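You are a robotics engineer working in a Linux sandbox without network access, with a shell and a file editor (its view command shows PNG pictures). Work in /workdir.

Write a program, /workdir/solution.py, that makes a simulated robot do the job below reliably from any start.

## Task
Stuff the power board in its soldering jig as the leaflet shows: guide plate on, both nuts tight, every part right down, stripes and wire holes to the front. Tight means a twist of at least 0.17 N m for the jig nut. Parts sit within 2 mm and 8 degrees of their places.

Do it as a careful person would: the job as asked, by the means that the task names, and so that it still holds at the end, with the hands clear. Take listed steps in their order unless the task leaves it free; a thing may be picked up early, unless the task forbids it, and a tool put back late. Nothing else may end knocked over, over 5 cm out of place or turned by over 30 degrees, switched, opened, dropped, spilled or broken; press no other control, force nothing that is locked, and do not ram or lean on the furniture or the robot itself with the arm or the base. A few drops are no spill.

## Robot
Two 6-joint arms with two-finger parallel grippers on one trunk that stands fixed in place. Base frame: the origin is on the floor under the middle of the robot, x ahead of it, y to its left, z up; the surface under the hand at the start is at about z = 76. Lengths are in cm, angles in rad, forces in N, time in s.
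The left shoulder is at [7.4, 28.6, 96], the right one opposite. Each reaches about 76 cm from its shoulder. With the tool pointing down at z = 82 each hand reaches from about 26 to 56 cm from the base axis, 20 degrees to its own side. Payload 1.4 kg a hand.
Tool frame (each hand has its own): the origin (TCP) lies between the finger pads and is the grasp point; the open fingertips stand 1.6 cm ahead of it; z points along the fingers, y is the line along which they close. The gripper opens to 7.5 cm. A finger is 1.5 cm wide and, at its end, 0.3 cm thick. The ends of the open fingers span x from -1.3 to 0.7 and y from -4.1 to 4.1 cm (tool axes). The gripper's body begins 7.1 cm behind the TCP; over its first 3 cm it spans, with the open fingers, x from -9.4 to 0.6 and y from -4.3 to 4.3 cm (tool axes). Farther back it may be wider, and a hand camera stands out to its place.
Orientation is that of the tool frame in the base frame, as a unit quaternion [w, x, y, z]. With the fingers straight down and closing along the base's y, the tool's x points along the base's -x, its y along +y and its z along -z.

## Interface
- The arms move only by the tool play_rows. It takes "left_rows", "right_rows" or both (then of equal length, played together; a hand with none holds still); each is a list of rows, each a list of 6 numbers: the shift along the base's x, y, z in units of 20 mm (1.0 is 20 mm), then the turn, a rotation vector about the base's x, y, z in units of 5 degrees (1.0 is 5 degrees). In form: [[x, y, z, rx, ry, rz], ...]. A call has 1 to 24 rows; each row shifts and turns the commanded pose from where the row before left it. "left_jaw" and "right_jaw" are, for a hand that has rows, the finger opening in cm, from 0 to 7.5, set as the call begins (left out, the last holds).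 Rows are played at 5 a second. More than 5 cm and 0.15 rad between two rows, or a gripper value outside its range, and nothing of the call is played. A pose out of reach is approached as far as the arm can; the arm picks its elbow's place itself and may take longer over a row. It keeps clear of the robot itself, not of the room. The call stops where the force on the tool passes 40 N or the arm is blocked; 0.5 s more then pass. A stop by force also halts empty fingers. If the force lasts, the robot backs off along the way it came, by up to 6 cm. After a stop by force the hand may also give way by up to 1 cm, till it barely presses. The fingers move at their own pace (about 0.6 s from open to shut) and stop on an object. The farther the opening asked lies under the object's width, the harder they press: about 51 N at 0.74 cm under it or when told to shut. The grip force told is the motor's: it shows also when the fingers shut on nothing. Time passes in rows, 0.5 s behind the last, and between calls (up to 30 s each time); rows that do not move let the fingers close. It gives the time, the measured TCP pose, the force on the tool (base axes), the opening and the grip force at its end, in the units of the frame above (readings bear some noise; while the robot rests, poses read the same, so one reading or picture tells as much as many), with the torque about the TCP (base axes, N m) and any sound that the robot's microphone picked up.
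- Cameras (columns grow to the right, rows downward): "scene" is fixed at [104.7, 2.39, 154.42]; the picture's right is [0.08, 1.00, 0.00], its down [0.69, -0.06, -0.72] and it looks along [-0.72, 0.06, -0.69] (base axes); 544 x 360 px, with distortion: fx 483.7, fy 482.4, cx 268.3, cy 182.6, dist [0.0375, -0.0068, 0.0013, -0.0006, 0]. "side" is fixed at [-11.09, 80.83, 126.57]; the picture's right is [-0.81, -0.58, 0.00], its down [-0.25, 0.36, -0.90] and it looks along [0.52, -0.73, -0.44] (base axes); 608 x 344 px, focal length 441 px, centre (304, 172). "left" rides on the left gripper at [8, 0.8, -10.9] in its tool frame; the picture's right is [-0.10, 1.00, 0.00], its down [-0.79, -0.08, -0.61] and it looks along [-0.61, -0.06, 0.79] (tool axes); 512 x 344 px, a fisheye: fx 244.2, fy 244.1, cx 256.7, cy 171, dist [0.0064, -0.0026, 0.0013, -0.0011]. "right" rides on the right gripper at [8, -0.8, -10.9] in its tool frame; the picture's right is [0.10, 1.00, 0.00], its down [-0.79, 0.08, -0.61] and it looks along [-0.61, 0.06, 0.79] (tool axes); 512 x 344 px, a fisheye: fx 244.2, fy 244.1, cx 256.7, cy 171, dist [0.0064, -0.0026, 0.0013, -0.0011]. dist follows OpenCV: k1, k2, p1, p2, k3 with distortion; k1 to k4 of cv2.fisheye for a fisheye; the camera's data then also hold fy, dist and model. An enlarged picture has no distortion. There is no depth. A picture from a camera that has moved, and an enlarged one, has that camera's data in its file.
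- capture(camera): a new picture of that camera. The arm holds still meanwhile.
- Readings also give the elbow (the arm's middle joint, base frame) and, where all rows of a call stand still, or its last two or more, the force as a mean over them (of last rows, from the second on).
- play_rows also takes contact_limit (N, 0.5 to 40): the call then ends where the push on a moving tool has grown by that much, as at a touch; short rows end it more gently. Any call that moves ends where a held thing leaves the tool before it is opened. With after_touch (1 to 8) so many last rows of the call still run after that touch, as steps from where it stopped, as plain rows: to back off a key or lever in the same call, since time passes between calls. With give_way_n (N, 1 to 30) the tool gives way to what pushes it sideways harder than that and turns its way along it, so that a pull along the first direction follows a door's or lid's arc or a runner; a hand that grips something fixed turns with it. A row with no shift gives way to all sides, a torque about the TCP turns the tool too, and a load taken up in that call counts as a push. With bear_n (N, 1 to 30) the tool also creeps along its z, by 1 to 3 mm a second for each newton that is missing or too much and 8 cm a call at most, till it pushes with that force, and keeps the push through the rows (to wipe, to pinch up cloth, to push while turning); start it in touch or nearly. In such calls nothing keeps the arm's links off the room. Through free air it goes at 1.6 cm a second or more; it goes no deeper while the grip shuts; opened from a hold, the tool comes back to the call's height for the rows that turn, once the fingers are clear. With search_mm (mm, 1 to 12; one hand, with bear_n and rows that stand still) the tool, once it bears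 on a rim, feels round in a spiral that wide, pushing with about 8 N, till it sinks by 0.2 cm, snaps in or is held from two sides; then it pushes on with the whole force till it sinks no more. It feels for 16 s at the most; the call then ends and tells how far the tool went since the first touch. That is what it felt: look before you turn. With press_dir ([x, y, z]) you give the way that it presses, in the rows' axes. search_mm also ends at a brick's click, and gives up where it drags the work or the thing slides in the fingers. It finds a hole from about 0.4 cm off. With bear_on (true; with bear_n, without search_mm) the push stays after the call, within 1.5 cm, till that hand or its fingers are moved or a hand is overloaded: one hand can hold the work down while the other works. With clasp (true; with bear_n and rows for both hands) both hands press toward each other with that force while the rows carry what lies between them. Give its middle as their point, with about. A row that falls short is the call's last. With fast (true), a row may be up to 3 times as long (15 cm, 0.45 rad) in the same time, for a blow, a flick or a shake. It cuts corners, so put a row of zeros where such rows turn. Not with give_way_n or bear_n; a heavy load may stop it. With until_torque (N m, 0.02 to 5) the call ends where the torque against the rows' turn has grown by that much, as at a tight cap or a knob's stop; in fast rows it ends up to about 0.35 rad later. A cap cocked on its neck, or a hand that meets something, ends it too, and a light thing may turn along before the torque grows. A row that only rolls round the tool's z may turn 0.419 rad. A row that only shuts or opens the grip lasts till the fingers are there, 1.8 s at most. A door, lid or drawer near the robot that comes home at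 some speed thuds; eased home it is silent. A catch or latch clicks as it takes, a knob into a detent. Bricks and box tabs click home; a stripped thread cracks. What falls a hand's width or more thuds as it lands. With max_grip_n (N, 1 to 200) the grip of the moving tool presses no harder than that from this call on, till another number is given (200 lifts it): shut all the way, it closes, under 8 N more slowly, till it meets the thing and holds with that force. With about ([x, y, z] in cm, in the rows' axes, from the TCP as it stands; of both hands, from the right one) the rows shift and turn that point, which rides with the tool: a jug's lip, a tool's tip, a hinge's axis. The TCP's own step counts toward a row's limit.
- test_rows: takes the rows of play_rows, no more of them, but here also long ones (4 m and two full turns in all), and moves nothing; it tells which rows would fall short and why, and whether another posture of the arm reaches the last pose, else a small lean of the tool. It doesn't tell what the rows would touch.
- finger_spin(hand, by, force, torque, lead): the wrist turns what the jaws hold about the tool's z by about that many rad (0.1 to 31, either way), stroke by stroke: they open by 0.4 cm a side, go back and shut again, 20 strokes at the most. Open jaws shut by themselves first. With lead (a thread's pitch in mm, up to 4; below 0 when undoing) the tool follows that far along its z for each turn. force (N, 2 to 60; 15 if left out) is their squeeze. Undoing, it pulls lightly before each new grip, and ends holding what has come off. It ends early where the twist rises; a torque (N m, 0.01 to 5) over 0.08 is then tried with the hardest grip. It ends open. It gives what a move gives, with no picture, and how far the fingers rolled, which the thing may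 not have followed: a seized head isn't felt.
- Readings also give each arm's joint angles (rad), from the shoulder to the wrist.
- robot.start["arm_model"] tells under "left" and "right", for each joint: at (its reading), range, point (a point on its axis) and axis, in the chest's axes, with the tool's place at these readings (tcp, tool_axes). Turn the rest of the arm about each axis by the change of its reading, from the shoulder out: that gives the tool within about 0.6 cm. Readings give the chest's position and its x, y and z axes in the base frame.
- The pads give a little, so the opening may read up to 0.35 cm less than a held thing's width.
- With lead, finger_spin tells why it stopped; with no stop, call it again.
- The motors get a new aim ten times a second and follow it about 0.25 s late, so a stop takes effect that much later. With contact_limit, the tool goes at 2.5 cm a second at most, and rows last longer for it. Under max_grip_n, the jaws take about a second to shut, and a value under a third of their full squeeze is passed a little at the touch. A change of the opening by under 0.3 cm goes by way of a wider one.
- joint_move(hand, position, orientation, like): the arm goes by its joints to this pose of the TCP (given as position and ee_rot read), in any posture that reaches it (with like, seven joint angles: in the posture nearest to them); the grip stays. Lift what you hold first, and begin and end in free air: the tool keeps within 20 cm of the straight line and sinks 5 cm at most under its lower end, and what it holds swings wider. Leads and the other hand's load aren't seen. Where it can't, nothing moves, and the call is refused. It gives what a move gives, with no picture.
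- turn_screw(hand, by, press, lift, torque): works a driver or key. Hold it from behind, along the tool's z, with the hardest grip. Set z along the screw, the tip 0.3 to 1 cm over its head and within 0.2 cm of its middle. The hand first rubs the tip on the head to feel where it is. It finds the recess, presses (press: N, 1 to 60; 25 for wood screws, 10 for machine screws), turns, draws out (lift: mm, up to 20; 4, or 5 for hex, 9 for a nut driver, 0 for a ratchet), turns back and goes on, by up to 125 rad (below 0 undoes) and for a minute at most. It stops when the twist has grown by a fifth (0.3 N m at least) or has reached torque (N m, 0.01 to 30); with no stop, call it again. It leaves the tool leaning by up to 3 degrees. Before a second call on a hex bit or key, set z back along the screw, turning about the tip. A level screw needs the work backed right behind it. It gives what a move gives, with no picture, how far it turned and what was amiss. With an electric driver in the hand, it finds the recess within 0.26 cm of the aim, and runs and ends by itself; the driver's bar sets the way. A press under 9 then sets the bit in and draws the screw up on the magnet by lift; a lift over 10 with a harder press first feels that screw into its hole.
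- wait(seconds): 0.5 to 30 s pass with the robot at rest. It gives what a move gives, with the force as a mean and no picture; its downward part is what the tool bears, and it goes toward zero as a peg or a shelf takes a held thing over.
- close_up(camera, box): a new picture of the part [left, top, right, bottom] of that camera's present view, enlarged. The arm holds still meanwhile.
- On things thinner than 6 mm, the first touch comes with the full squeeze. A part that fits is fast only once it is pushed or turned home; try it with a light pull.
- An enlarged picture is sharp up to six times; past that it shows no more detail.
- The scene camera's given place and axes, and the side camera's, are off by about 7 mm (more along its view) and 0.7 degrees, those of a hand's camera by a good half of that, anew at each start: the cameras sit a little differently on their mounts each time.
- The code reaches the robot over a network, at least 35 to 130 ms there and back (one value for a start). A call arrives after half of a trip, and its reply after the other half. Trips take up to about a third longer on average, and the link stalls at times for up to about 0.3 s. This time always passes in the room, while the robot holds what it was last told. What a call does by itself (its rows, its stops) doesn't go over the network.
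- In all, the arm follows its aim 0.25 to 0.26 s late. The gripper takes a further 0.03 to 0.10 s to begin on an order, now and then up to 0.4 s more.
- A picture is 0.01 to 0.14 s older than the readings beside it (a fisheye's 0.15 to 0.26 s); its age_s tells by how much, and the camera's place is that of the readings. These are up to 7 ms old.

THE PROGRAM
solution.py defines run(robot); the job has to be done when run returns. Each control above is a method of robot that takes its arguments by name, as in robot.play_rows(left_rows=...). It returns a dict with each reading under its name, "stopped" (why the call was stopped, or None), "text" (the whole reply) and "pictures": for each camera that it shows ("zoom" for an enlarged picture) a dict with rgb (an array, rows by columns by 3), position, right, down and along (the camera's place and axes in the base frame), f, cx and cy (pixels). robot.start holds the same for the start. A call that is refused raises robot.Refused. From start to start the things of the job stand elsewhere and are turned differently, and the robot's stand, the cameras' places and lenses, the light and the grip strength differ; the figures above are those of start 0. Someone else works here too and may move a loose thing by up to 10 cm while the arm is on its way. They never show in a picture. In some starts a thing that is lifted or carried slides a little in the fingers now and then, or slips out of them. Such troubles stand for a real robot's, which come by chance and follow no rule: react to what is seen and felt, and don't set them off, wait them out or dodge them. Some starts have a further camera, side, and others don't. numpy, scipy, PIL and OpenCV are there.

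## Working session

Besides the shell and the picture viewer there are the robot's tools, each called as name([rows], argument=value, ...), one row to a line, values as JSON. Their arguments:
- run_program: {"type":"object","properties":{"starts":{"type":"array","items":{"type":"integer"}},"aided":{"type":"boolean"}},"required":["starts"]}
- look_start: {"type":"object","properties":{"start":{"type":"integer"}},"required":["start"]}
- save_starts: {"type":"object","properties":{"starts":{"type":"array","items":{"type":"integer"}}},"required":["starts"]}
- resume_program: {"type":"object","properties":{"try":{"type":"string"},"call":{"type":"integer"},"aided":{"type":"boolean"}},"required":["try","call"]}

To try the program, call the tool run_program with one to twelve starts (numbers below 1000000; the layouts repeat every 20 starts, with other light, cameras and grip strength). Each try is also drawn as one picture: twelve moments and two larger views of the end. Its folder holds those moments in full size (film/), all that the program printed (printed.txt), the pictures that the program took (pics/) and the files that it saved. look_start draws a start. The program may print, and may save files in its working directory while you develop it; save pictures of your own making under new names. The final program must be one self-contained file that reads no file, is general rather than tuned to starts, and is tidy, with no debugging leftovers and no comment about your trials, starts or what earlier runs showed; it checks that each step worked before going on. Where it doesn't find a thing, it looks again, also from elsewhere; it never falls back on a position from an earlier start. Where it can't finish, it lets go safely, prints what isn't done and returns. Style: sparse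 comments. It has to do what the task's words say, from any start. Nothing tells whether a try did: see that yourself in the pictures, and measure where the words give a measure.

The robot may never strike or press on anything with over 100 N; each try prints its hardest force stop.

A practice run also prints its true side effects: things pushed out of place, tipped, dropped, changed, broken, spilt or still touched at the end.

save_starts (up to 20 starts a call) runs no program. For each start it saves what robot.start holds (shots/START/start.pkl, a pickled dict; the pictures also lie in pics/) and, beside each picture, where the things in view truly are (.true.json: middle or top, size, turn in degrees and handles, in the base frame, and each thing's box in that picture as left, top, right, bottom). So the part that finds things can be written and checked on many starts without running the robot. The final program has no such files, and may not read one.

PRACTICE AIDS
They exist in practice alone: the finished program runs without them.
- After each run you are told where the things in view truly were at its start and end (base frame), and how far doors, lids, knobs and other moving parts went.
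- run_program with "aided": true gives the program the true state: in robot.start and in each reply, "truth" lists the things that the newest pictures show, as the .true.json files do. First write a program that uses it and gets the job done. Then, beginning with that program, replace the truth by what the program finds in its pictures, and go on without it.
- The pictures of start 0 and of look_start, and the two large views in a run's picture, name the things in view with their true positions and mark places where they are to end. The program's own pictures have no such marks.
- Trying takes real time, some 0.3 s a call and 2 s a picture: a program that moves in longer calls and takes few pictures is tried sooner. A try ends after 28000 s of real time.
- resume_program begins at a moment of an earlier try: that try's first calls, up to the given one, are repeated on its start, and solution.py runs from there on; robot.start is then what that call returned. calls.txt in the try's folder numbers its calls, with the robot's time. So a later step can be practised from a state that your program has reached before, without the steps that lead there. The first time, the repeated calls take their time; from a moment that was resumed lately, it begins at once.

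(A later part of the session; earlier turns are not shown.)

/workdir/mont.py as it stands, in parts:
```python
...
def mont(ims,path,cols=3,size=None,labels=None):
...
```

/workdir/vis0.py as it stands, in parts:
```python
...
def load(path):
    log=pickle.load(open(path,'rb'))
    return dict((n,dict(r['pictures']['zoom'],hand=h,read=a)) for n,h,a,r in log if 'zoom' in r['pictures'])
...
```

run_program(starts=[1,2,3,4,5,6,7,8], aided=true)

```text
start 1: the program ran to its end; ended at 49 s after 40 calls; force stops 0; side effects: none; picture: runs/009_start1/film.png
truly, at the start (base frame, cm): bare power board middle [45.2, 30.5, 79.0], turned 0.0 degrees; guide plate middle [45.2, 45.5, 78.9], turned 0.0 degrees; transformer middle [52.4, -8.4, 78.8], turned -90.0 degrees; ring choke middle [52.4, -15.2, 78.9], turned -90.0 degrees; large capacitor middle [52.4, -21.6, 79.0], turned -90.0 degrees; large capacitor middle [52.4, -27.6, 79.0], turned -90.0 degrees; small capacitor middle [47.2, -21.6, 78.5], turned -90.0 degrees; small capacitor middle [47.2, -27.6, 78.5], turned -90.0 degrees; film capacitor middle [47.0, -8.4, 78.3], turned -90.0 degrees; film capacitor middle [47.0, -14.8, 78.3], turned -90.0 degrees; relay middle [42.2, -8.4, 78.3], turned -90.0 degrees; relay middle [42.2, -14.8, 78.3], turned -90.0 degrees; relay middle [42.2, -21.6, 78.3], turned -90.0 degrees; relay middle [42.2, -27.6, 78.3], turned -90.0 degrees; three-way terminal middle [37.6, -14.8, 78.3], turned -90.0 degrees; three-way terminal middle [37.6, -21.6, 78.3], turned -90.0 degrees
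truly, at the end (base frame, cm): bare power board middle [45.2, 30.5, 79.0], turned 0.0 degrees; guide plate middle [45.2, 45.5, 78.9], turned 0.0 degrees; transformer middle [52.4, -8.4, 78.8], turned -90.0 degrees; ring choke middle [52.4, -15.2, 78.9], turned -90.0 degrees; large capacitor middle [52.4, -21.6, 79.0], turned -90.0 degrees; large capacitor middle [52.4, -27.6, 79.0], turned -90.0 degrees; small capacitor middle [47.2, -21.6, 78.5], turned -90.0 degrees; small capacitor middle [47.2, -27.6, 78.5], turned -90.0 degrees; film capacitor middle [47.0, -8.4, 78.3], turned -90.0 degrees; film capacitor middle [47.0, -14.8, 78.3], turned -90.0 degrees; relay middle [42.2, -8.4, 78.3], turned -90.0 degrees; relay middle [42.2, -14.8, 78.3], turned -90.0 degrees; relay middle [42.2, -21.6, 78.3], turned -90.0 degrees; relay middle [42.2, -27.6, 78.3], turned -90.0 degrees; three-way terminal middle [37.6, -14.8, 78.3], turned -90.0 degrees; three-way terminal middle [37.6, -21.6, 78.3], turned -90.0 degrees
wall 7688.543459415436 83.40254664421082

start 2: the program ran to its end; ended at 46 s after 40 calls; force stops 0; side effects: none; picture: runs/009_start2/film.png
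truly, at the start (base frame, cm): bare power board middle [45.2, 30.5, 79.0], turned 0.0 degrees; guide plate middle [45.2, 45.5, 78.9], turned 0.0 degrees; transformer middle [52.4, -8.4, 78.8], turned -90.0 degrees; ring choke middle [52.4, -15.2, 78.9], turned -90.0 degrees; large capacitor middle [52.4, -21.6, 79.0], turned -90.0 degrees; large capacitor middle [52.4, -27.6, 79.0], turned -90.0 degrees; small capacitor middle [47.2, -21.6, 78.5], turned -90.0 degrees; small capacitor middle [47.2, -27.6, 78.5], turned -90.0 degrees; film capacitor middle [47.0, -8.4, 78.3], turned -90.0 degrees; film capacitor middle [47.0, -14.8, 78.3], turned -90.0 degrees; relay middle [42.2, -8.4, 78.3], turned -90.0 degrees; relay middle [42.2, -14.8, 78.3], turned -90.0 degrees; relay middle [42.2, -21.6, 78.3], turned -90.0 degrees; relay middle [42.2, -27.6, 78.3], turned -90.0 degrees; three-way terminal middle [37.6, -14.8, 78.3], turned -90.0 degrees; three-way terminal middle [37.6, -21.6, 78.3], turned -90.0 degrees
truly, at the end (base frame, cm): bare power board middle [45.2, 30.5, 79.0], turned 0.0 degrees; guide plate middle [45.2, 45.5, 78.9], turned 0.0 degrees; transformer middle [52.4, -8.4, 78.8], turned -90.0 degrees; ring choke middle [52.4, -15.2, 78.9], turned -90.0 degrees; large capacitor middle [52.4, -21.6, 79.0], turned -90.0 degrees; large capacitor middle [52.4, -27.6, 79.0], turned -90.0 degrees; small capacitor middle [47.2, -21.6, 78.5], turned -90.0 degrees; small capacitor middle [47.2, -27.6, 78.5], turned -90.0 degrees; film capacitor middle [47.0, -8.4, 78.3], turned -90.0 degrees; film capacitor middle [47.0, -14.8, 78.3], turned -90.0 degrees; relay middle [42.2, -8.4, 78.3], turned -90.0 degrees; relay middle [42.2, -14.8, 78.3], turned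 -90.0 degrees; relay middle [42.2, -21.6, 78.3], turned -90.0 degrees; relay middle [42.2, -27.6, 78.3], turned -90.0 degrees; three-way terminal middle [37.6, -14.8, 78.3], turned -90.0 degrees; three-way terminal middle [37.6, -21.6, 78.3], turned -90.0 degrees
wall 7731.002059459686 78.79800319671631

start 3: the program ran to its end; ended at 47 s after 40 calls; force stops 0; side effects: none; picture: runs/009_start3/film.png
truly, at the start (base frame, cm): bare power board middle [45.2, 30.5, 79.0], turned 0.0 degrees; guide plate middle [45.2, 45.5, 78.9], turned 0.0 degrees; transformer middle [52.4, -8.4, 78.8], turned -90.0 degrees; ring choke middle [52.4, -15.2, 78.9], turned -90.0 degrees; large capacitor middle [52.4, -21.6, 79.0], turned -90.0 degrees; large capacitor middle [52.4, -27.6, 79.0], turned -90.0 degrees; small capacitor middle [47.2, -21.6, 78.5], turned -90.0 degrees; small capacitor middle [47.2, -27.6, 78.5], turned -90.0 degrees; film capacitor middle [47.0, -8.4, 78.3], turned -90.0 degrees; film capacitor middle [47.0, -14.8, 78.3], turned -90.0 degrees; relay middle [42.2, -8.4, 78.3], turned -90.0 degrees; relay middle [42.2, -14.8, 78.3], turned -90.0 degrees; relay middle [42.2, -21.6, 78.3], turned -90.0 degrees; relay middle [42.2, -27.6, 78.3], turned -90.0 degrees; three-way terminal middle [37.6, -14.8, 78.3], turned -90.0 degrees; three-way terminal middle [37.6, -21.6, 78.3], turned -90.0 degrees
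truly, at the end (base frame, cm): bare power board middle [45.2, 30.5, 79.0], turned 0.0 degrees; guide plate middle [45.2, 45.5, 78.9], turned 0.0 degrees; transformer middle [52.4, -8.4, 78.8], turned -90.0 degrees; ring choke middle [52.4, -15.2, 78.9], turned -90.0 degrees; large capacitor middle [52.4, -21.6, 79.0], turned -90.0 degrees; large capacitor middle [52.4, -27.6, 79.0], turned -90.0 degrees; small capacitor middle [47.2, -21.6, 78.5], turned -90.0 degrees; small capacitor middle [47.2, -27.6, 78.5], turned -90.0 degrees; film capacitor middle [47.0, -8.4, 78.3], turned -90.0 degrees; film capacitor middle [47.0, -14.8, 78.3], turned -90.0 degrees; relay middle [42.2, -8.4, 78.3], turned -90.0 degrees; relay middle [42.2, -14.8, 78.3], turned -90.0 degrees; relay middle [42.2, -21.6, 78.3], turned -90.0 degrees; relay middle [42.2, -27.6, 78.3], turned -90.0 degrees; three-way terminal middle [37.6, -14.8, 78.3], turned -90.0 degrees; three-way terminal middle [37.6, -21.6, 78.3], turned -90.0 degrees
wall 7688.359080791473 81.33480978012085

start 4: the program ran to its end; ended at 50 s after 40 calls; force stops 0; side effects: none; picture: runs/009_start4/film.png
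truly, at the start (base frame, cm): bare power board middle [45.2, 30.5, 79.0], turned 0.0 degrees; guide plate middle [45.2, 45.5, 78.9], turned 0.0 degrees; transformer middle [52.4, -8.4, 78.8], turned -90.0 degrees; ring choke middle [52.4, -15.2, 78.9], turned -90.0 degrees; large capacitor middle [52.4, -21.6, 79.0], turned -90.0 degrees; large capacitor middle [52.4, -27.6, 79.0], turned -90.0 degrees; small capacitor middle [47.2, -21.6, 78.5], turned -90.0 degrees; small capacitor middle [47.2, -27.6, 78.5], turned -90.0 degrees; film capacitor middle [47.0, -8.4, 78.3], turned -90.0 degrees; film capacitor middle [47.0, -14.8, 78.3], turned -90.0 degrees; relay middle [42.2, -8.4, 78.3], turned -90.0 degrees; relay middle [42.2, -14.8, 78.3], turned -90.0 degrees; relay middle [42.2, -21.6, 78.3], turned -90.0 degrees; relay middle [42.2, -27.6, 78.3], turned -90.0 degrees; three-way terminal middle [37.6, -14.8, 78.3], turned -90.0 degrees; three-way terminal middle [37.6, -21.6, 78.3], turned -90.0 degrees
truly, at the end (base frame, cm): bare power board middle [45.2, 30.5, 79.0], turned 0.0 degrees; guide plate middle [45.2, 45.5, 78.9], turned 0.0 degrees; transformer middle [52.4, -8.4, 78.8], turned -90.0 degrees; ring choke middle [52.4, -15.2, 78.9], turned -90.0 degrees; large capacitor middle [52.4, -21.6, 79.0], turned -90.0 degrees; large capacitor middle [52.4, -27.6, 79.0], turned -90.0 degrees; small capacitor middle [47.2, -21.6, 78.5], turned -90.0 degrees; small capacitor middle [47.2, -27.6, 78.5], turned -90.0 degrees; film capacitor middle [47.0, -8.4, 78.3], turned -90.0 degrees; film capacitor middle [47.0, -14.8, 78.3], turned -90.0 degrees; relay middle [42.2, -8.4, 78.3], turned -90.0 degrees; relay middle [42.2, -14.8, 78.3], turned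 -90.0 degrees; relay middle [42.2, -21.6, 78.3], turned -90.0 degrees; relay middle [42.2, -27.6, 78.3], turned -90.0 degrees; three-way terminal middle [37.6, -14.8, 78.3], turned -90.0 degrees; three-way terminal middle [37.6, -21.6, 78.3], turned -90.0 degrees
wall 7686.899355173111 82.2350537776947

start 5: the program ran to its end; ended at 48 s after 40 calls; force stops 0; side effects: none; picture: runs/009_start5/film.png
truly, at the start (base frame, cm): bare power board middle [45.2, 30.5, 79.0], turned 0.0 degrees; guide plate middle [45.2, 45.5, 78.9], turned 0.0 degrees; transformer middle [52.4, -8.4, 78.8], turned -90.0 degrees; ring choke middle [52.4, -15.2, 78.9], turned -90.0 degrees; large capacitor middle [52.4, -21.6, 79.0], turned -90.0 degrees; large capacitor middle [52.4, -27.6, 79.0], turned -90.0 degrees; small capacitor middle [47.2, -21.6, 78.5], turned -90.0 degrees; small capacitor middle [47.2, -27.6, 78.5], turned -90.0 degrees; film capacitor middle [47.0, -8.4, 78.3], turned -90.0 degrees; film capacitor middle [47.0, -14.8, 78.3], turned -90.0 degrees; relay middle [42.2, -8.4, 78.3], turned -90.0 degrees; relay middle [42.2, -14.8, 78.3], turned -90.0 degrees; relay middle [42.2, -21.6, 78.3], turned -90.0 degrees; relay middle [42.2, -27.6, 78.3], turned -90.0 degrees; three-way terminal middle [37.6, -14.8, 78.3], turned -90.0 degrees; three-way terminal middle [37.6, -21.6, 78.3], turned -90.0 degrees
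truly, at the end (base frame, cm): bare power board middle [45.2, 30.5, 79.0], turned 0.0 degrees; guide plate middle [45.2, 45.5, 78.9], turned 0.0 degrees; transformer middle [52.4, -8.4, 78.8], turned -90.0 degrees; ring choke middle [52.4, -15.2, 78.9], turned -90.0 degrees; large capacitor middle [52.4, -21.6, 79.0], turned -90.0 degrees; large capacitor middle [52.4, -27.6, 79.0], turned -90.0 degrees; small capacitor middle [47.2, -21.6, 78.5], turned -90.0 degrees; small capacitor middle [47.2, -27.6, 78.5], turned -90.0 degrees; film capacitor middle [47.0, -8.4, 78.3], turned -90.0 degrees; film capacitor middle [47.0, -14.8, 78.3], turned -90.0 degrees; relay middle [42.2, -8.4, 78.3], turned -90.0 degrees; relay middle [42.2, -14.8, 78.3], turned -90.0 degrees; relay middle [42.2, -21.6, 78.3], turned -90.0 degrees; relay middle [42.2, -27.6, 78.3], turned -90.0 degrees; three-way terminal middle [37.6, -14.8, 78.3], turned -90.0 degrees; three-way terminal middle [37.6, -21.6, 78.3], turned -90.0 degrees
wall 7687.7522304058075 85.71784567832947

start 6: the program ran to its end; ended at 47 s after 40 calls; force stops 0; side effects: none; picture: runs/009_start6/film.png
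truly, at the start (base frame, cm): bare power board middle [45.2, 30.5, 79.0], turned 0.0 degrees; guide plate middle [45.2, 45.5, 78.9], turned 0.0 degrees; transformer middle [52.4, -8.4, 78.8], turned -90.0 degrees; ring choke middle [52.4, -15.2, 78.9], turned -90.0 degrees; large capacitor middle [52.4, -21.6, 79.0], turned -90.0 degrees; large capacitor middle [52.4, -27.6, 79.0], turned -90.0 degrees; small capacitor middle [47.2, -21.6, 78.5], turned -90.0 degrees; small capacitor middle [47.2, -27.6, 78.5], turned -90.0 degrees; film capacitor middle [47.0, -8.4, 78.3], turned -90.0 degrees; film capacitor middle [47.0, -14.8, 78.3], turned -90.0 degrees; relay middle [42.2, -8.4, 78.3], turned -90.0 degrees; relay middle [42.2, -14.8, 78.3], turned -90.0 degrees; relay middle [42.2, -21.6, 78.3], turned -90.0 degrees; relay middle [42.2, -27.6, 78.3], turned -90.0 degrees; three-way terminal middle [37.6, -14.8, 78.3], turned -90.0 degrees; three-way terminal middle [37.6, -21.6, 78.3], turned -90.0 degrees
truly, at the end (base frame, cm): bare power board middle [45.2, 30.5, 79.0], turned 0.0 degrees; guide plate middle [45.2, 45.5, 78.9], turned 0.0 degrees; transformer middle [52.4, -8.4, 78.8], turned -90.0 degrees; ring choke middle [52.4, -15.2, 78.9], turned -90.0 degrees; large capacitor middle [52.4, -21.6, 79.0], turned -90.0 degrees; large capacitor middle [52.4, -27.6, 79.0], turned -90.0 degrees; small capacitor middle [47.2, -21.6, 78.5], turned -90.0 degrees; small capacitor middle [47.2, -27.6, 78.5], turned -90.0 degrees; film capacitor middle [47.0, -8.4, 78.3], turned -90.0 degrees; film capacitor middle [47.0, -14.8, 78.3], turned -90.0 degrees; relay middle [42.2, -8.4, 78.3], turned -90.0 degrees; relay middle [42.2, -14.8, 78.3], turned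 -90.0 degrees; relay middle [42.2, -21.6, 78.3], turned -90.0 degrees; relay middle [42.2, -27.6, 78.3], turned -90.0 degrees; three-way terminal middle [37.6, -14.8, 78.3], turned -90.0 degrees; three-way terminal middle [37.6, -21.6, 78.3], turned -90.0 degrees
wall 7729.779193401337 79.66628003120422

start 7: the program ran to its end; ended at 47 s after 40 calls; force stops 0; side effects: none; picture: runs/009_start7/film.png
truly, at the start (base frame, cm): bare power board middle [45.2, 30.5, 79.0], turned 0.0 degrees; guide plate middle [45.2, 45.5, 78.9], turned 0.0 degrees; transformer middle [52.4, -8.4, 78.8], turned -90.0 degrees; ring choke middle [52.4, -15.2, 78.9], turned -90.0 degrees; large capacitor middle [52.4, -21.6, 79.0], turned -90.0 degrees; large capacitor middle [52.4, -27.6, 79.0], turned -90.0 degrees; small capacitor middle [47.2, -21.6, 78.5], turned -90.0 degrees; small capacitor middle [47.2, -27.6, 78.5], turned -90.0 degrees; film capacitor middle [47.0, -8.4, 78.3], turned -90.0 degrees; film capacitor middle [47.0, -14.8, 78.3], turned -90.0 degrees; relay middle [42.2, -8.4, 78.3], turned -90.0 degrees; relay middle [42.2, -14.8, 78.3], turned -90.0 degrees; relay middle [42.2, -21.6, 78.3], turned -90.0 degrees; relay middle [42.2, -27.6, 78.3], turned -90.0 degrees; three-way terminal middle [37.6, -14.8, 78.3], turned -90.0 degrees; three-way terminal middle [37.6, -21.6, 78.3], turned -90.0 degrees
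truly, at the end (base frame, cm): bare power board middle [45.2, 30.5, 79.0], turned 0.0 degrees; guide plate middle [45.2, 45.5, 78.9], turned 0.0 degrees; transformer middle [52.4, -8.4, 78.8], turned -90.0 degrees; ring choke middle [52.4, -15.2, 78.9], turned -90.0 degrees; large capacitor middle [52.4, -21.6, 79.0], turned -90.0 degrees; large capacitor middle [52.4, -27.6, 79.0], turned -90.0 degrees; small capacitor middle [47.2, -21.6, 78.5], turned -90.0 degrees; small capacitor middle [47.2, -27.6, 78.5], turned -90.0 degrees; film capacitor middle [47.0, -8.4, 78.3], turned -90.0 degrees; film capacitor middle [47.0, -14.8, 78.3], turned -90.0 degrees; relay middle [42.2, -8.4, 78.3], turned -90.0 degrees; relay middle [42.2, -14.8, 78.3], turned -90.0 degrees; relay middle [42.2, -21.6, 78.3], turned -90.0 degrees; relay middle [42.2, -27.6, 78.3], turned -90.0 degrees; three-way terminal middle [37.6, -14.8, 78.3], turned -90.0 degrees; three-way terminal middle [37.6, -21.6, 78.3], turned -90.0 degrees
wall 7728.743129014969 77.9004271030426

start 8: the program ran to its end; ended at 48 s after 40 calls; force stops 0; side effects: none; picture: runs/009_start8/film.png
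truly, at the start (base frame, cm): bare power board middle [45.2, 30.5, 79.0], turned 0.0 degrees; guide plate middle [45.2, 45.5, 78.9], turned 0.0 degrees; transformer middle [52.4, -8.4, 78.8], turned -90.0 degrees; ring choke middle [52.4, -15.2, 78.9], turned -90.0 degrees; large capacitor middle [52.4, -21.6, 79.0], turned -90.0 degrees; large capacitor middle [52.4, -27.6, 79.0], turned -90.0 degrees; small capacitor middle [47.2, -21.6, 78.5], turned -90.0 degrees; small capacitor middle [47.2, -27.6, 78.5], turned -90.0 degrees; film capacitor middle [47.0, -8.4, 78.3], turned -90.0 degrees; film capacitor middle [47.0, -14.8, 78.3], turned -90.0 degrees; relay middle [42.2, -8.4, 78.3], turned -90.0 degrees; relay middle [42.2, -14.8, 78.3], turned -90.0 degrees; relay middle [42.2, -21.6, 78.3], turned -90.0 degrees; relay middle [42.2, -27.6, 78.3], turned -90.0 degrees; three-way terminal middle [37.6, -14.8, 78.3], turned -90.0 degrees; three-way terminal middle [37.6, -21.6, 78.3], turned -90.0 degrees
truly, at the end (base frame, cm): bare power board middle [45.2, 30.5, 79.0], turned 0.0 degrees; guide plate middle [45.2, 45.5, 78.9], turned 0.0 degrees; transformer middle [52.4, -8.4, 78.8], turned -90.0 degrees; ring choke middle [52.4, -15.2, 78.9], turned -90.0 degrees; large capacitor middle [52.4, -21.6, 79.0], turned -90.0 degrees; large capacitor middle [52.4, -27.6, 79.0], turned -90.0 degrees; small capacitor middle [47.2, -21.6, 78.5], turned -90.0 degrees; small capacitor middle [47.2, -27.6, 78.5], turned -90.0 degrees; film capacitor middle [47.0, -8.4, 78.3], turned -90.0 degrees; film capacitor middle [47.0, -14.8, 78.3], turned -90.0 degrees; relay middle [42.2, -8.4, 78.3], turned -90.0 degrees; relay middle [42.2, -14.8, 78.3], turned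 -90.0 degrees; relay middle [42.2, -21.6, 78.3], turned -90.0 degrees; relay middle [42.2, -27.6, 78.3], turned -90.0 degrees; three-way terminal middle [37.6, -14.8, 78.3], turned -90.0 degrees; three-way terminal middle [37.6, -21.6, 78.3], turned -90.0 degrees
wall 7727.7659566402435 82.82955312728882
```

```bash
cd /workdir; ls runs; cat runs/*_start[1-8]/printed.txt
```

```text
002_start11
003_start0
004_start0
005_start0
006_start0
007_start0
008_start0
009_start1
009_start2
009_start3
009_start4
009_start5
009_start6
009_start7
009_start8
wall 7688.543459415436 83.40254664421082
wall 7731.002059459686 78.79800319671631
wall 7688.359080791473 81.33480978012085
wall 7686.899355173111 82.2350537776947
wall 7687.7522304058075 85.71784567832947
wall 7729.779193401337 79.66628003120422
wall 7728.743129014969 77.9004271030426
wall 7727.7659566402435 82.82955312728882
```

```bash
cd /workdir; ls; ls runs; cat kin.py; cat vis0.py; cat mont.py; cat solution.py
```

```text
T_board.pkl
T_boardB.pkl
T_jig.pkl
T_plate.pkl
T_plateB.pkl
an1.py
an2.py
an3.py
an4.py
corr.pkl
kin.py
m1.py
m2.py
m3.py
m4.py
m5.py
m6.py
mont.py
pics
reach.py
reach2.py
runs
shots
solution.py
start0
v
vis0.py
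002_start11
003_start0
004_start0
005_start0
006_start0
007_start0
008_start0
009_start1
009_start2
009_start3
009_start4
009_start5
009_start6
009_start7
009_start8
import numpy as np
from scipy.spatial.transform import Rotation as Rot
class Kin:
    def __init__(s,m,chest=(0,0,96.)):
        idx=[0,1,3,4,5,6]
        s.at=np.array(m['at'])[idx]; s.pt=np.array(m['point'])[idx]+chest; s.ax=np.array(m['axis'])[idx]
        s.ax/=np.linalg.norm(s.ax,axis=1)[:,None]
        s.tcp=np.array(m['tcp'])+chest; s.R=Rot.from_matrix(np.array(m['tool_axes']).T).as_matrix()
        s.range=np.array(m['range'])[idx]
    def fk(s,q):
        R=np.eye(3); t=np.zeros(3); A=[];P=[]
        for i in range(6):
            A.append(R@s.ax[i]); P.append(R@s.pt[i]+t)
            Ri=Rot.from_rotvec(s.ax[i]*(q[i]-s.at[i])).as_matrix()
            t=t+R@(s.pt[i]-Ri@s.pt[i]); R=R@Ri
        p=R@s.tcp+t
        J=np.array([np.r_[np.cross(a,p-o),a] for a,o in zip(A,P)]).T
        return p,R@s.R,J
    def ik(s,p,R,q):
        q=np.array(q,float)
        for _ in range(20):
            p1,R1,J=s.fk(q)
            e=np.r_[p-p1,Rot.from_matrix(R@R1.T).as_rotvec()]
            q+=np.linalg.solve(J,e)
            if np.abs(e).max()<1e-7: break
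        return q
def qR(q): return Rot.from_quat([q[1],q[2],q[3],q[0]]).as_matrix()
import numpy as np, cv2, pickle
from scipy.spatial.transform import Rotation as Rot
from scipy.optimize import least_squares
from mont import mont
np.set_printoptions(linewidth=200,suppress=True,precision=3)
def T_(R=np.eye(3),p=(0,0,0)):
    T=np.eye(4);T[:3,:3]=R;T[:3,3]=p;return T
def dT(v): return T_(Rot.from_rotvec(v[3:]).as_matrix(),v[:3])
def Rz(a): return Rot.from_euler('z',a,degrees=True).as_matrix()
inv=np.linalg.inv
def camT(p):
    return T_(Rot.from_matrix(np.c_[p['right'],p['down'],p['along']]).as_matrix(),p['position'])
def proj(p,T,X):
    Y=X@T[:3,:3].T+T[:3,3]
    return Y[:,:2]/Y[:,2:]*p['f']+[p['cx'],p['cy']]
def load(path):
    log=pickle.load(open(path,'rb'))
    return dict((n,dict(r['pictures']['zoom'],hand=h,read=a)) for n,h,a,r in log if 'zoom' in r['pictures'])
def seg(a,b,n):
    a=np.array(a,float);b=np.array(b,float)
    t=np.linspace(0.1,0.9,n)[:,None]
    return a+(b-a)*t, np.tile((b-a)/np.linalg.norm(b-a),(n,1))
def rect(cx,cy,w,h,z,n=6,m=None):
    c=[(cx-w/2,cy-h/2,z),(cx+w/2,cy-h/2,z),(cx+w/2,cy+h/2,z),(cx-w/2,cy+h/2,z)]
    return [seg(c[i],c[(i+1)%4],n if i%2==0 or m is None else m) for i in range(4)]
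def circ(cx,cy,r,z,n=20):
    a=np.arange(n)*2*np.pi/n
    return [(np.c_[cx+r*np.cos(a),cy+r*np.sin(a),a*0+z],np.c_[-np.sin(a),np.cos(a),a*0])]
def cat(L): return np.vstack([l[0] for l in L]),np.vstack([l[1] for l in L])
def search(p,T,X,D,r,sign=0,thr=2.0):
    img=p.setdefault('sm',cv2.GaussianBlur(p['rgb'].astype(np.float32),(0,0),0.7))
    u=proj(p,T,X); t=proj(p,T,X+D*0.01)-u; t/=np.linalg.norm(t,axis=1)[:,None]
    n=np.c_[-t[:,1],t[:,0]]
    s=np.arange(-r-1,r+1.01,0.5)
    prof=0
    for k in (-2,-1,0,1,2):
        q=(u[:,None]+n[:,None]*s[None,:,None]+t[:,None]*k).astype(np.float32)
        prof=prof+cv2.remap(img,q[...,0],q[...,1],cv2.INTER_LINEAR,borderMode=cv2.BORDER_REPLICATE)/5
    g=prof[:,2:]-prof[:,:-2]
    m=np.linalg.norm(g,axis=2)
    if sign: m=m*(np.sign(g.sum(2))==sign)
    s=s[1:-1]
    i=np.argmax((m*np.exp(-0.5*(s/r)**2))[:,1:-1],axis=1)+1
    k=np.arange(len(i))
    for _ in range(2): i=np.clip(i+np.where(m[k,i+1]>m[k,i],1,np.where(m[k,i-1]>m[k,i],-1,0)),1,len(s)-2)
    a,b,c=m[k,i-1],m[k,i],m[k,i+1]
    d=s[i]+0.5*np.clip(0.5*(a-c)/np.minimum(a-2*b+c,-1e-6),-1,1)
    H,W=img.shape[:2]
    ok=(b>thr)&(u[:,0]>3)&(u[:,0]<W-4)&(u[:,1]>3)&(u[:,1]<H-4)
    return u+n*d[:,None],n,ok
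def bundle(views,Ts,model,par,free,radii=(8,4,2,2),sign=0,fixpose=False,verbose=True,thr=2.0):
    par=dict(par); Ts=list(Ts)
    for r in radii:
        obs=[]
        for p,T in zip(views,Ts):
            X,D,*v=model(par,inv(T)[:3,3])
            q,n,ok=search(p,T,X,D,r,sign,thr)
            if v: ok&=v[0]
            if 'mask' in p:
                qi=np.clip(q.round().astype(int),0,np.array(p['mask'].shape[::-1])-1); ok&=~p['mask'][qi[:,1],qi[:,0]]
            obs.append((q,n,ok))
        def res(x):
            pp=dict(par); pp.update({k:par[k]+x[i] for i,k in enumerate(free)})
            out=[]
            for j,(p,T,(q,n,ok)) in enumerate(zip(views,Ts,obs)):
                TT=T if fixpose else T@dT(x[len(free)+6*j:][:6])
                X=model(pp,inv(T)[:3,3])[0]
                out.append(((proj(p,TT,X)-q)*n).sum(1)[ok])
            out.append(x*0.3)
            return np.concatenate(out)
        s=least_squares(res,np.zeros(len(free)+(0 if fixpose else 6*len(views))),loss='cauchy',f_scale=max(0.4,r/4),max_nfev=15)
        x=s.x; par.update({k:par[k]+x[i] for i,k in enumerate(free)})
        if not fixpose: Ts=[T@dT(x[len(free)+6*j:][:6]) for j,T in enumerate(Ts)]
        if verbose: print('r',r,'n',len(s.fun),'med',np.median(np.abs(s.fun)).round(3),'inl',(np.abs(s.fun)<1).mean().round(2))
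    return Ts,par
def draw(p,T,X,scale=1,col=(255,0,255),im=None):
    if im is None: im=cv2.resize(p['rgb'],None,fx=scale,fy=scale,interpolation=cv2.INTER_CUBIC)
    for u in (proj(p,T,X)+0.5)*scale-0.5:
        if np.abs(u).max()<5000: cv2.circle(im,(int(u[0]*16),int(u[1]*16)),16,col,-1,cv2.LINE_AA,4)
    return im
def rectify(p,T,z,x0,x1,y0,y1,s):
    xs,ys=np.meshgrid(np.arange(x0,x1,1/s),np.arange(y1,y0,-1/s))
    u=proj(p,T,np.c_[xs.ravel(),ys.ravel(),xs.ravel()*0+z]).astype(np.float32).reshape(*xs.shape,2)
    return cv2.remap(p['rgb'],u[...,0],u[...,1],cv2.INTER_CUBIC)
def pnp(p,T,X,U):
    s=least_squares(lambda x:np.r_[(proj(p,T@dT(x),np.array(X,float))-U).ravel(),x[:3]*0.05,x[3:]*2],np.zeros(6))
    return T@dT(s.x)
def err(p,T,Tw):
    C=camT(p); Ct=Tw@inv(T)
    return np.r_[Ct[:3,3]-C[:3,3],np.degrees(Rot.from_matrix(Ct[:3,:3]@C[:3,:3].T).as_rotvec())]
import cv2,numpy as np
def mont(ims,path,cols=3,size=None,labels=None):
    out=[]
    for i,im in enumerate(ims):
        im=np.ascontiguousarray(im)
        if size: im=cv2.resize(im,size,interpolation=cv2.INTER_AREA if im.shape[1]>size[0] else cv2.INTER_CUBIC)
        if labels: cv2.putText(im,str(labels[i]),(4,16),0,0.55,(255,255,0),2)
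        out.append(im)
    H=max(i.shape[0] for i in out);W=max(i.shape[1] for i in out)
    rows=(len(out)+cols-1)//cols
    c=np.zeros((rows*H,cols*W,3),np.uint8)
    for i,im in enumerate(out): c[i//cols*H:i//cols*H+im.shape[0],i%cols*W:i%cols*W+im.shape[1]]=im
    cv2.imwrite(path,c[:,:,::-1])
import numpy as np, cv2, pickle, time
from scipy.spatial.transform import Rotation as Rot
DOWN = np.diag([-1.,1,-1])
def Rz(a): return Rot.from_euler('z',a,degrees=True).as_matrix()
def Ry(a): return Rot.from_euler('y',a,degrees=True).as_matrix()
def run(robot):
    t0=time.time()
    st = {'r':robot.start}
    log=[]
    def pose(h):
        r=st['r']; q=r[h+'_ee_rot']
        return np.array(r[h+'_position']), Rot.from_quat([q[1],q[2],q[3],q[0]]).as_matrix()
    cmd={h:pose(h) for h in ('left','right')}
    def goto(h,p,R,jaw=None):
        p0,R0=cmd[h]
        d=np.array(p)-p0; w=Rot.from_matrix(R@R0.T).as_rotvec()
        n=int(max(np.ceil(np.linalg.norm(d)/3.5),np.ceil(np.linalg.norm(w)/0.14),2))
        row=list(d/n/2)+list(np.degrees(w)/n/5)
        kw={h+'_rows':[row]*n+[[0]*6]*3}
        if jaw is not None: kw[h+'_jaw']=jaw
        st['r']=robot.play_rows(**kw)
        cmd[h]=(np.array(p,float),R)
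    def snap(h,name,boxes=(),full=False):
        if full:
            r=robot.capture(camera=h)
            log.append((name,h,st['r'],r))
        for i,b in enumerate(boxes):
            r=robot.close_up(camera=h,box=b)
            log.append((name+'_'+str(i),h,st['r'],r))
    def sq(cx,cy,s): return [cx-s//2,cy-s//2,cx+s//2,cy+s//2]
    goto('right',[38,-20,96],DOWN); snap('right','surveyR',[sq(256,150,300)],True)
    goto('left',[38,30,96],DOWN); snap('left','surveyL',[sq(256,150,300)],True)
    goto('left',[42,45.5,87],DOWN); snap('left','plateA',[sq(256,130,240)])
    goto('left',[42,30.5,87],DOWN); snap('left','boardA',[sq(256,130,240)])
    goto('left',[45,9.5,86],Rz(-90)@DOWN); snap('left','jigC',[sq(256,130,260)])
    goto('left',[42,9.5,87],DOWN); snap('left','jigB',[sq(256,130,260)])
    for j in (7.5,5,2.5,0.0):
        goto('left',[42,9.5,87],DOWN,j); snap('left','fL%g'%j,[sq(256,170,160)])
    goto('left',[38,-6,86],Ry(-10)@DOWN,7.5); snap('left','foamL',[sq(256,130,240)])
    goto('left',[34,28,96],DOWN)
    goto('right',[42,-18,87],DOWN); snap('right','foamA',[sq(256,130,260)])
    goto('right',[47,-18,85],Ry(-20)@DOWN); snap('right','foamB',[sq(256,130,260)])
    goto('right',[43,7,87],Ry(-22)@DOWN); snap('right','jigR',[sq(256,130,260)])
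    goto('right',[42,-18,87],DOWN)
    for j in (7.5,5,2.5,0.0):
        goto('right',[42,-18,87],DOWN,j); snap('right','fR%g'%j,[sq(256,170,160)])
    pickle.dump(log,open('log.pkl','wb'))
    print('wall',t0%10000,time.time()-t0)
```

View /workdir/start0/pics/000_scene.png

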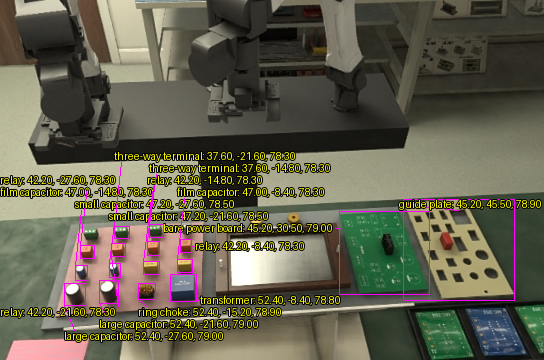

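```bash
cd /workdir; cat > a1.py <<'E'
from vis0 import *
ims=[];lab=[]
for s in (1,2):
    log=pickle.load(open(f'runs/009_start{s}/log.pkl','rb'))
    for n,h,a,r in log:
        for k,p in r['pictures'].items():
            if s==1: print(n,k,p['rgb'].shape,p.get('f'),p['cx'],p['cy'])
            if s==1 and k=='zoom': ims.append(p['rgb']);lab.append(n)
mont(ims[:12],'v/a.png',4,(400,400),lab[:12])
mont(ims[12:],'v/b.png',3,(512,512),lab[12:])
E
python a1.py
```

```text
surveyR right (344, 512, 3) 244.2 256.7 171.0
surveyR_0 zoom (512, 512, 3) 290.7 257.5 302.8
surveyL left (344, 512, 3) 244.2 256.7 171.0
surveyL_0 zoom (512, 512, 3) 290.7 257.5 302.8
plateA_0 zoom (512, 512, 3) 400.0 257.6 354.7
boardA_0 zoom (512, 512, 3) 400.0 257.6 354.7
jigC_0 zoom (512, 512, 3) 352.1 257.6 349.7
jigB_0 zoom (512, 512, 3) 352.1 257.6 349.7
fL7.5_0 zoom (512, 512, 3) 725.2 258.1 259.3
fL5_0 zoom (512, 512, 3) 725.2 258.1 259.3
fL2.5_0 zoom (512, 512, 3) 725.2 258.1 259.3
fL0_0 zoom (512, 512, 3) 725.2 258.1 259.3
foamL_0 zoom (512, 512, 3) 400.0 257.6 354.7
foamA_0 zoom (512, 512, 3) 352.1 257.6 349.7
foamB_0 zoom (512, 512, 3) 352.1 257.6 349.7
jigR_0 zoom (512, 512, 3) 352.1 257.6 349.7
fR7.5_0 zoom (512, 512, 3) 725.2 258.1 259.3
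fR5_0 zoom (512, 512, 3) 725.2 258.1 259.3
fR2.5_0 zoom (512, 512, 3) 725.2 258.1 259.3
fR0_0 zoom (512, 512, 3) 725.2 258.1 259.3
```

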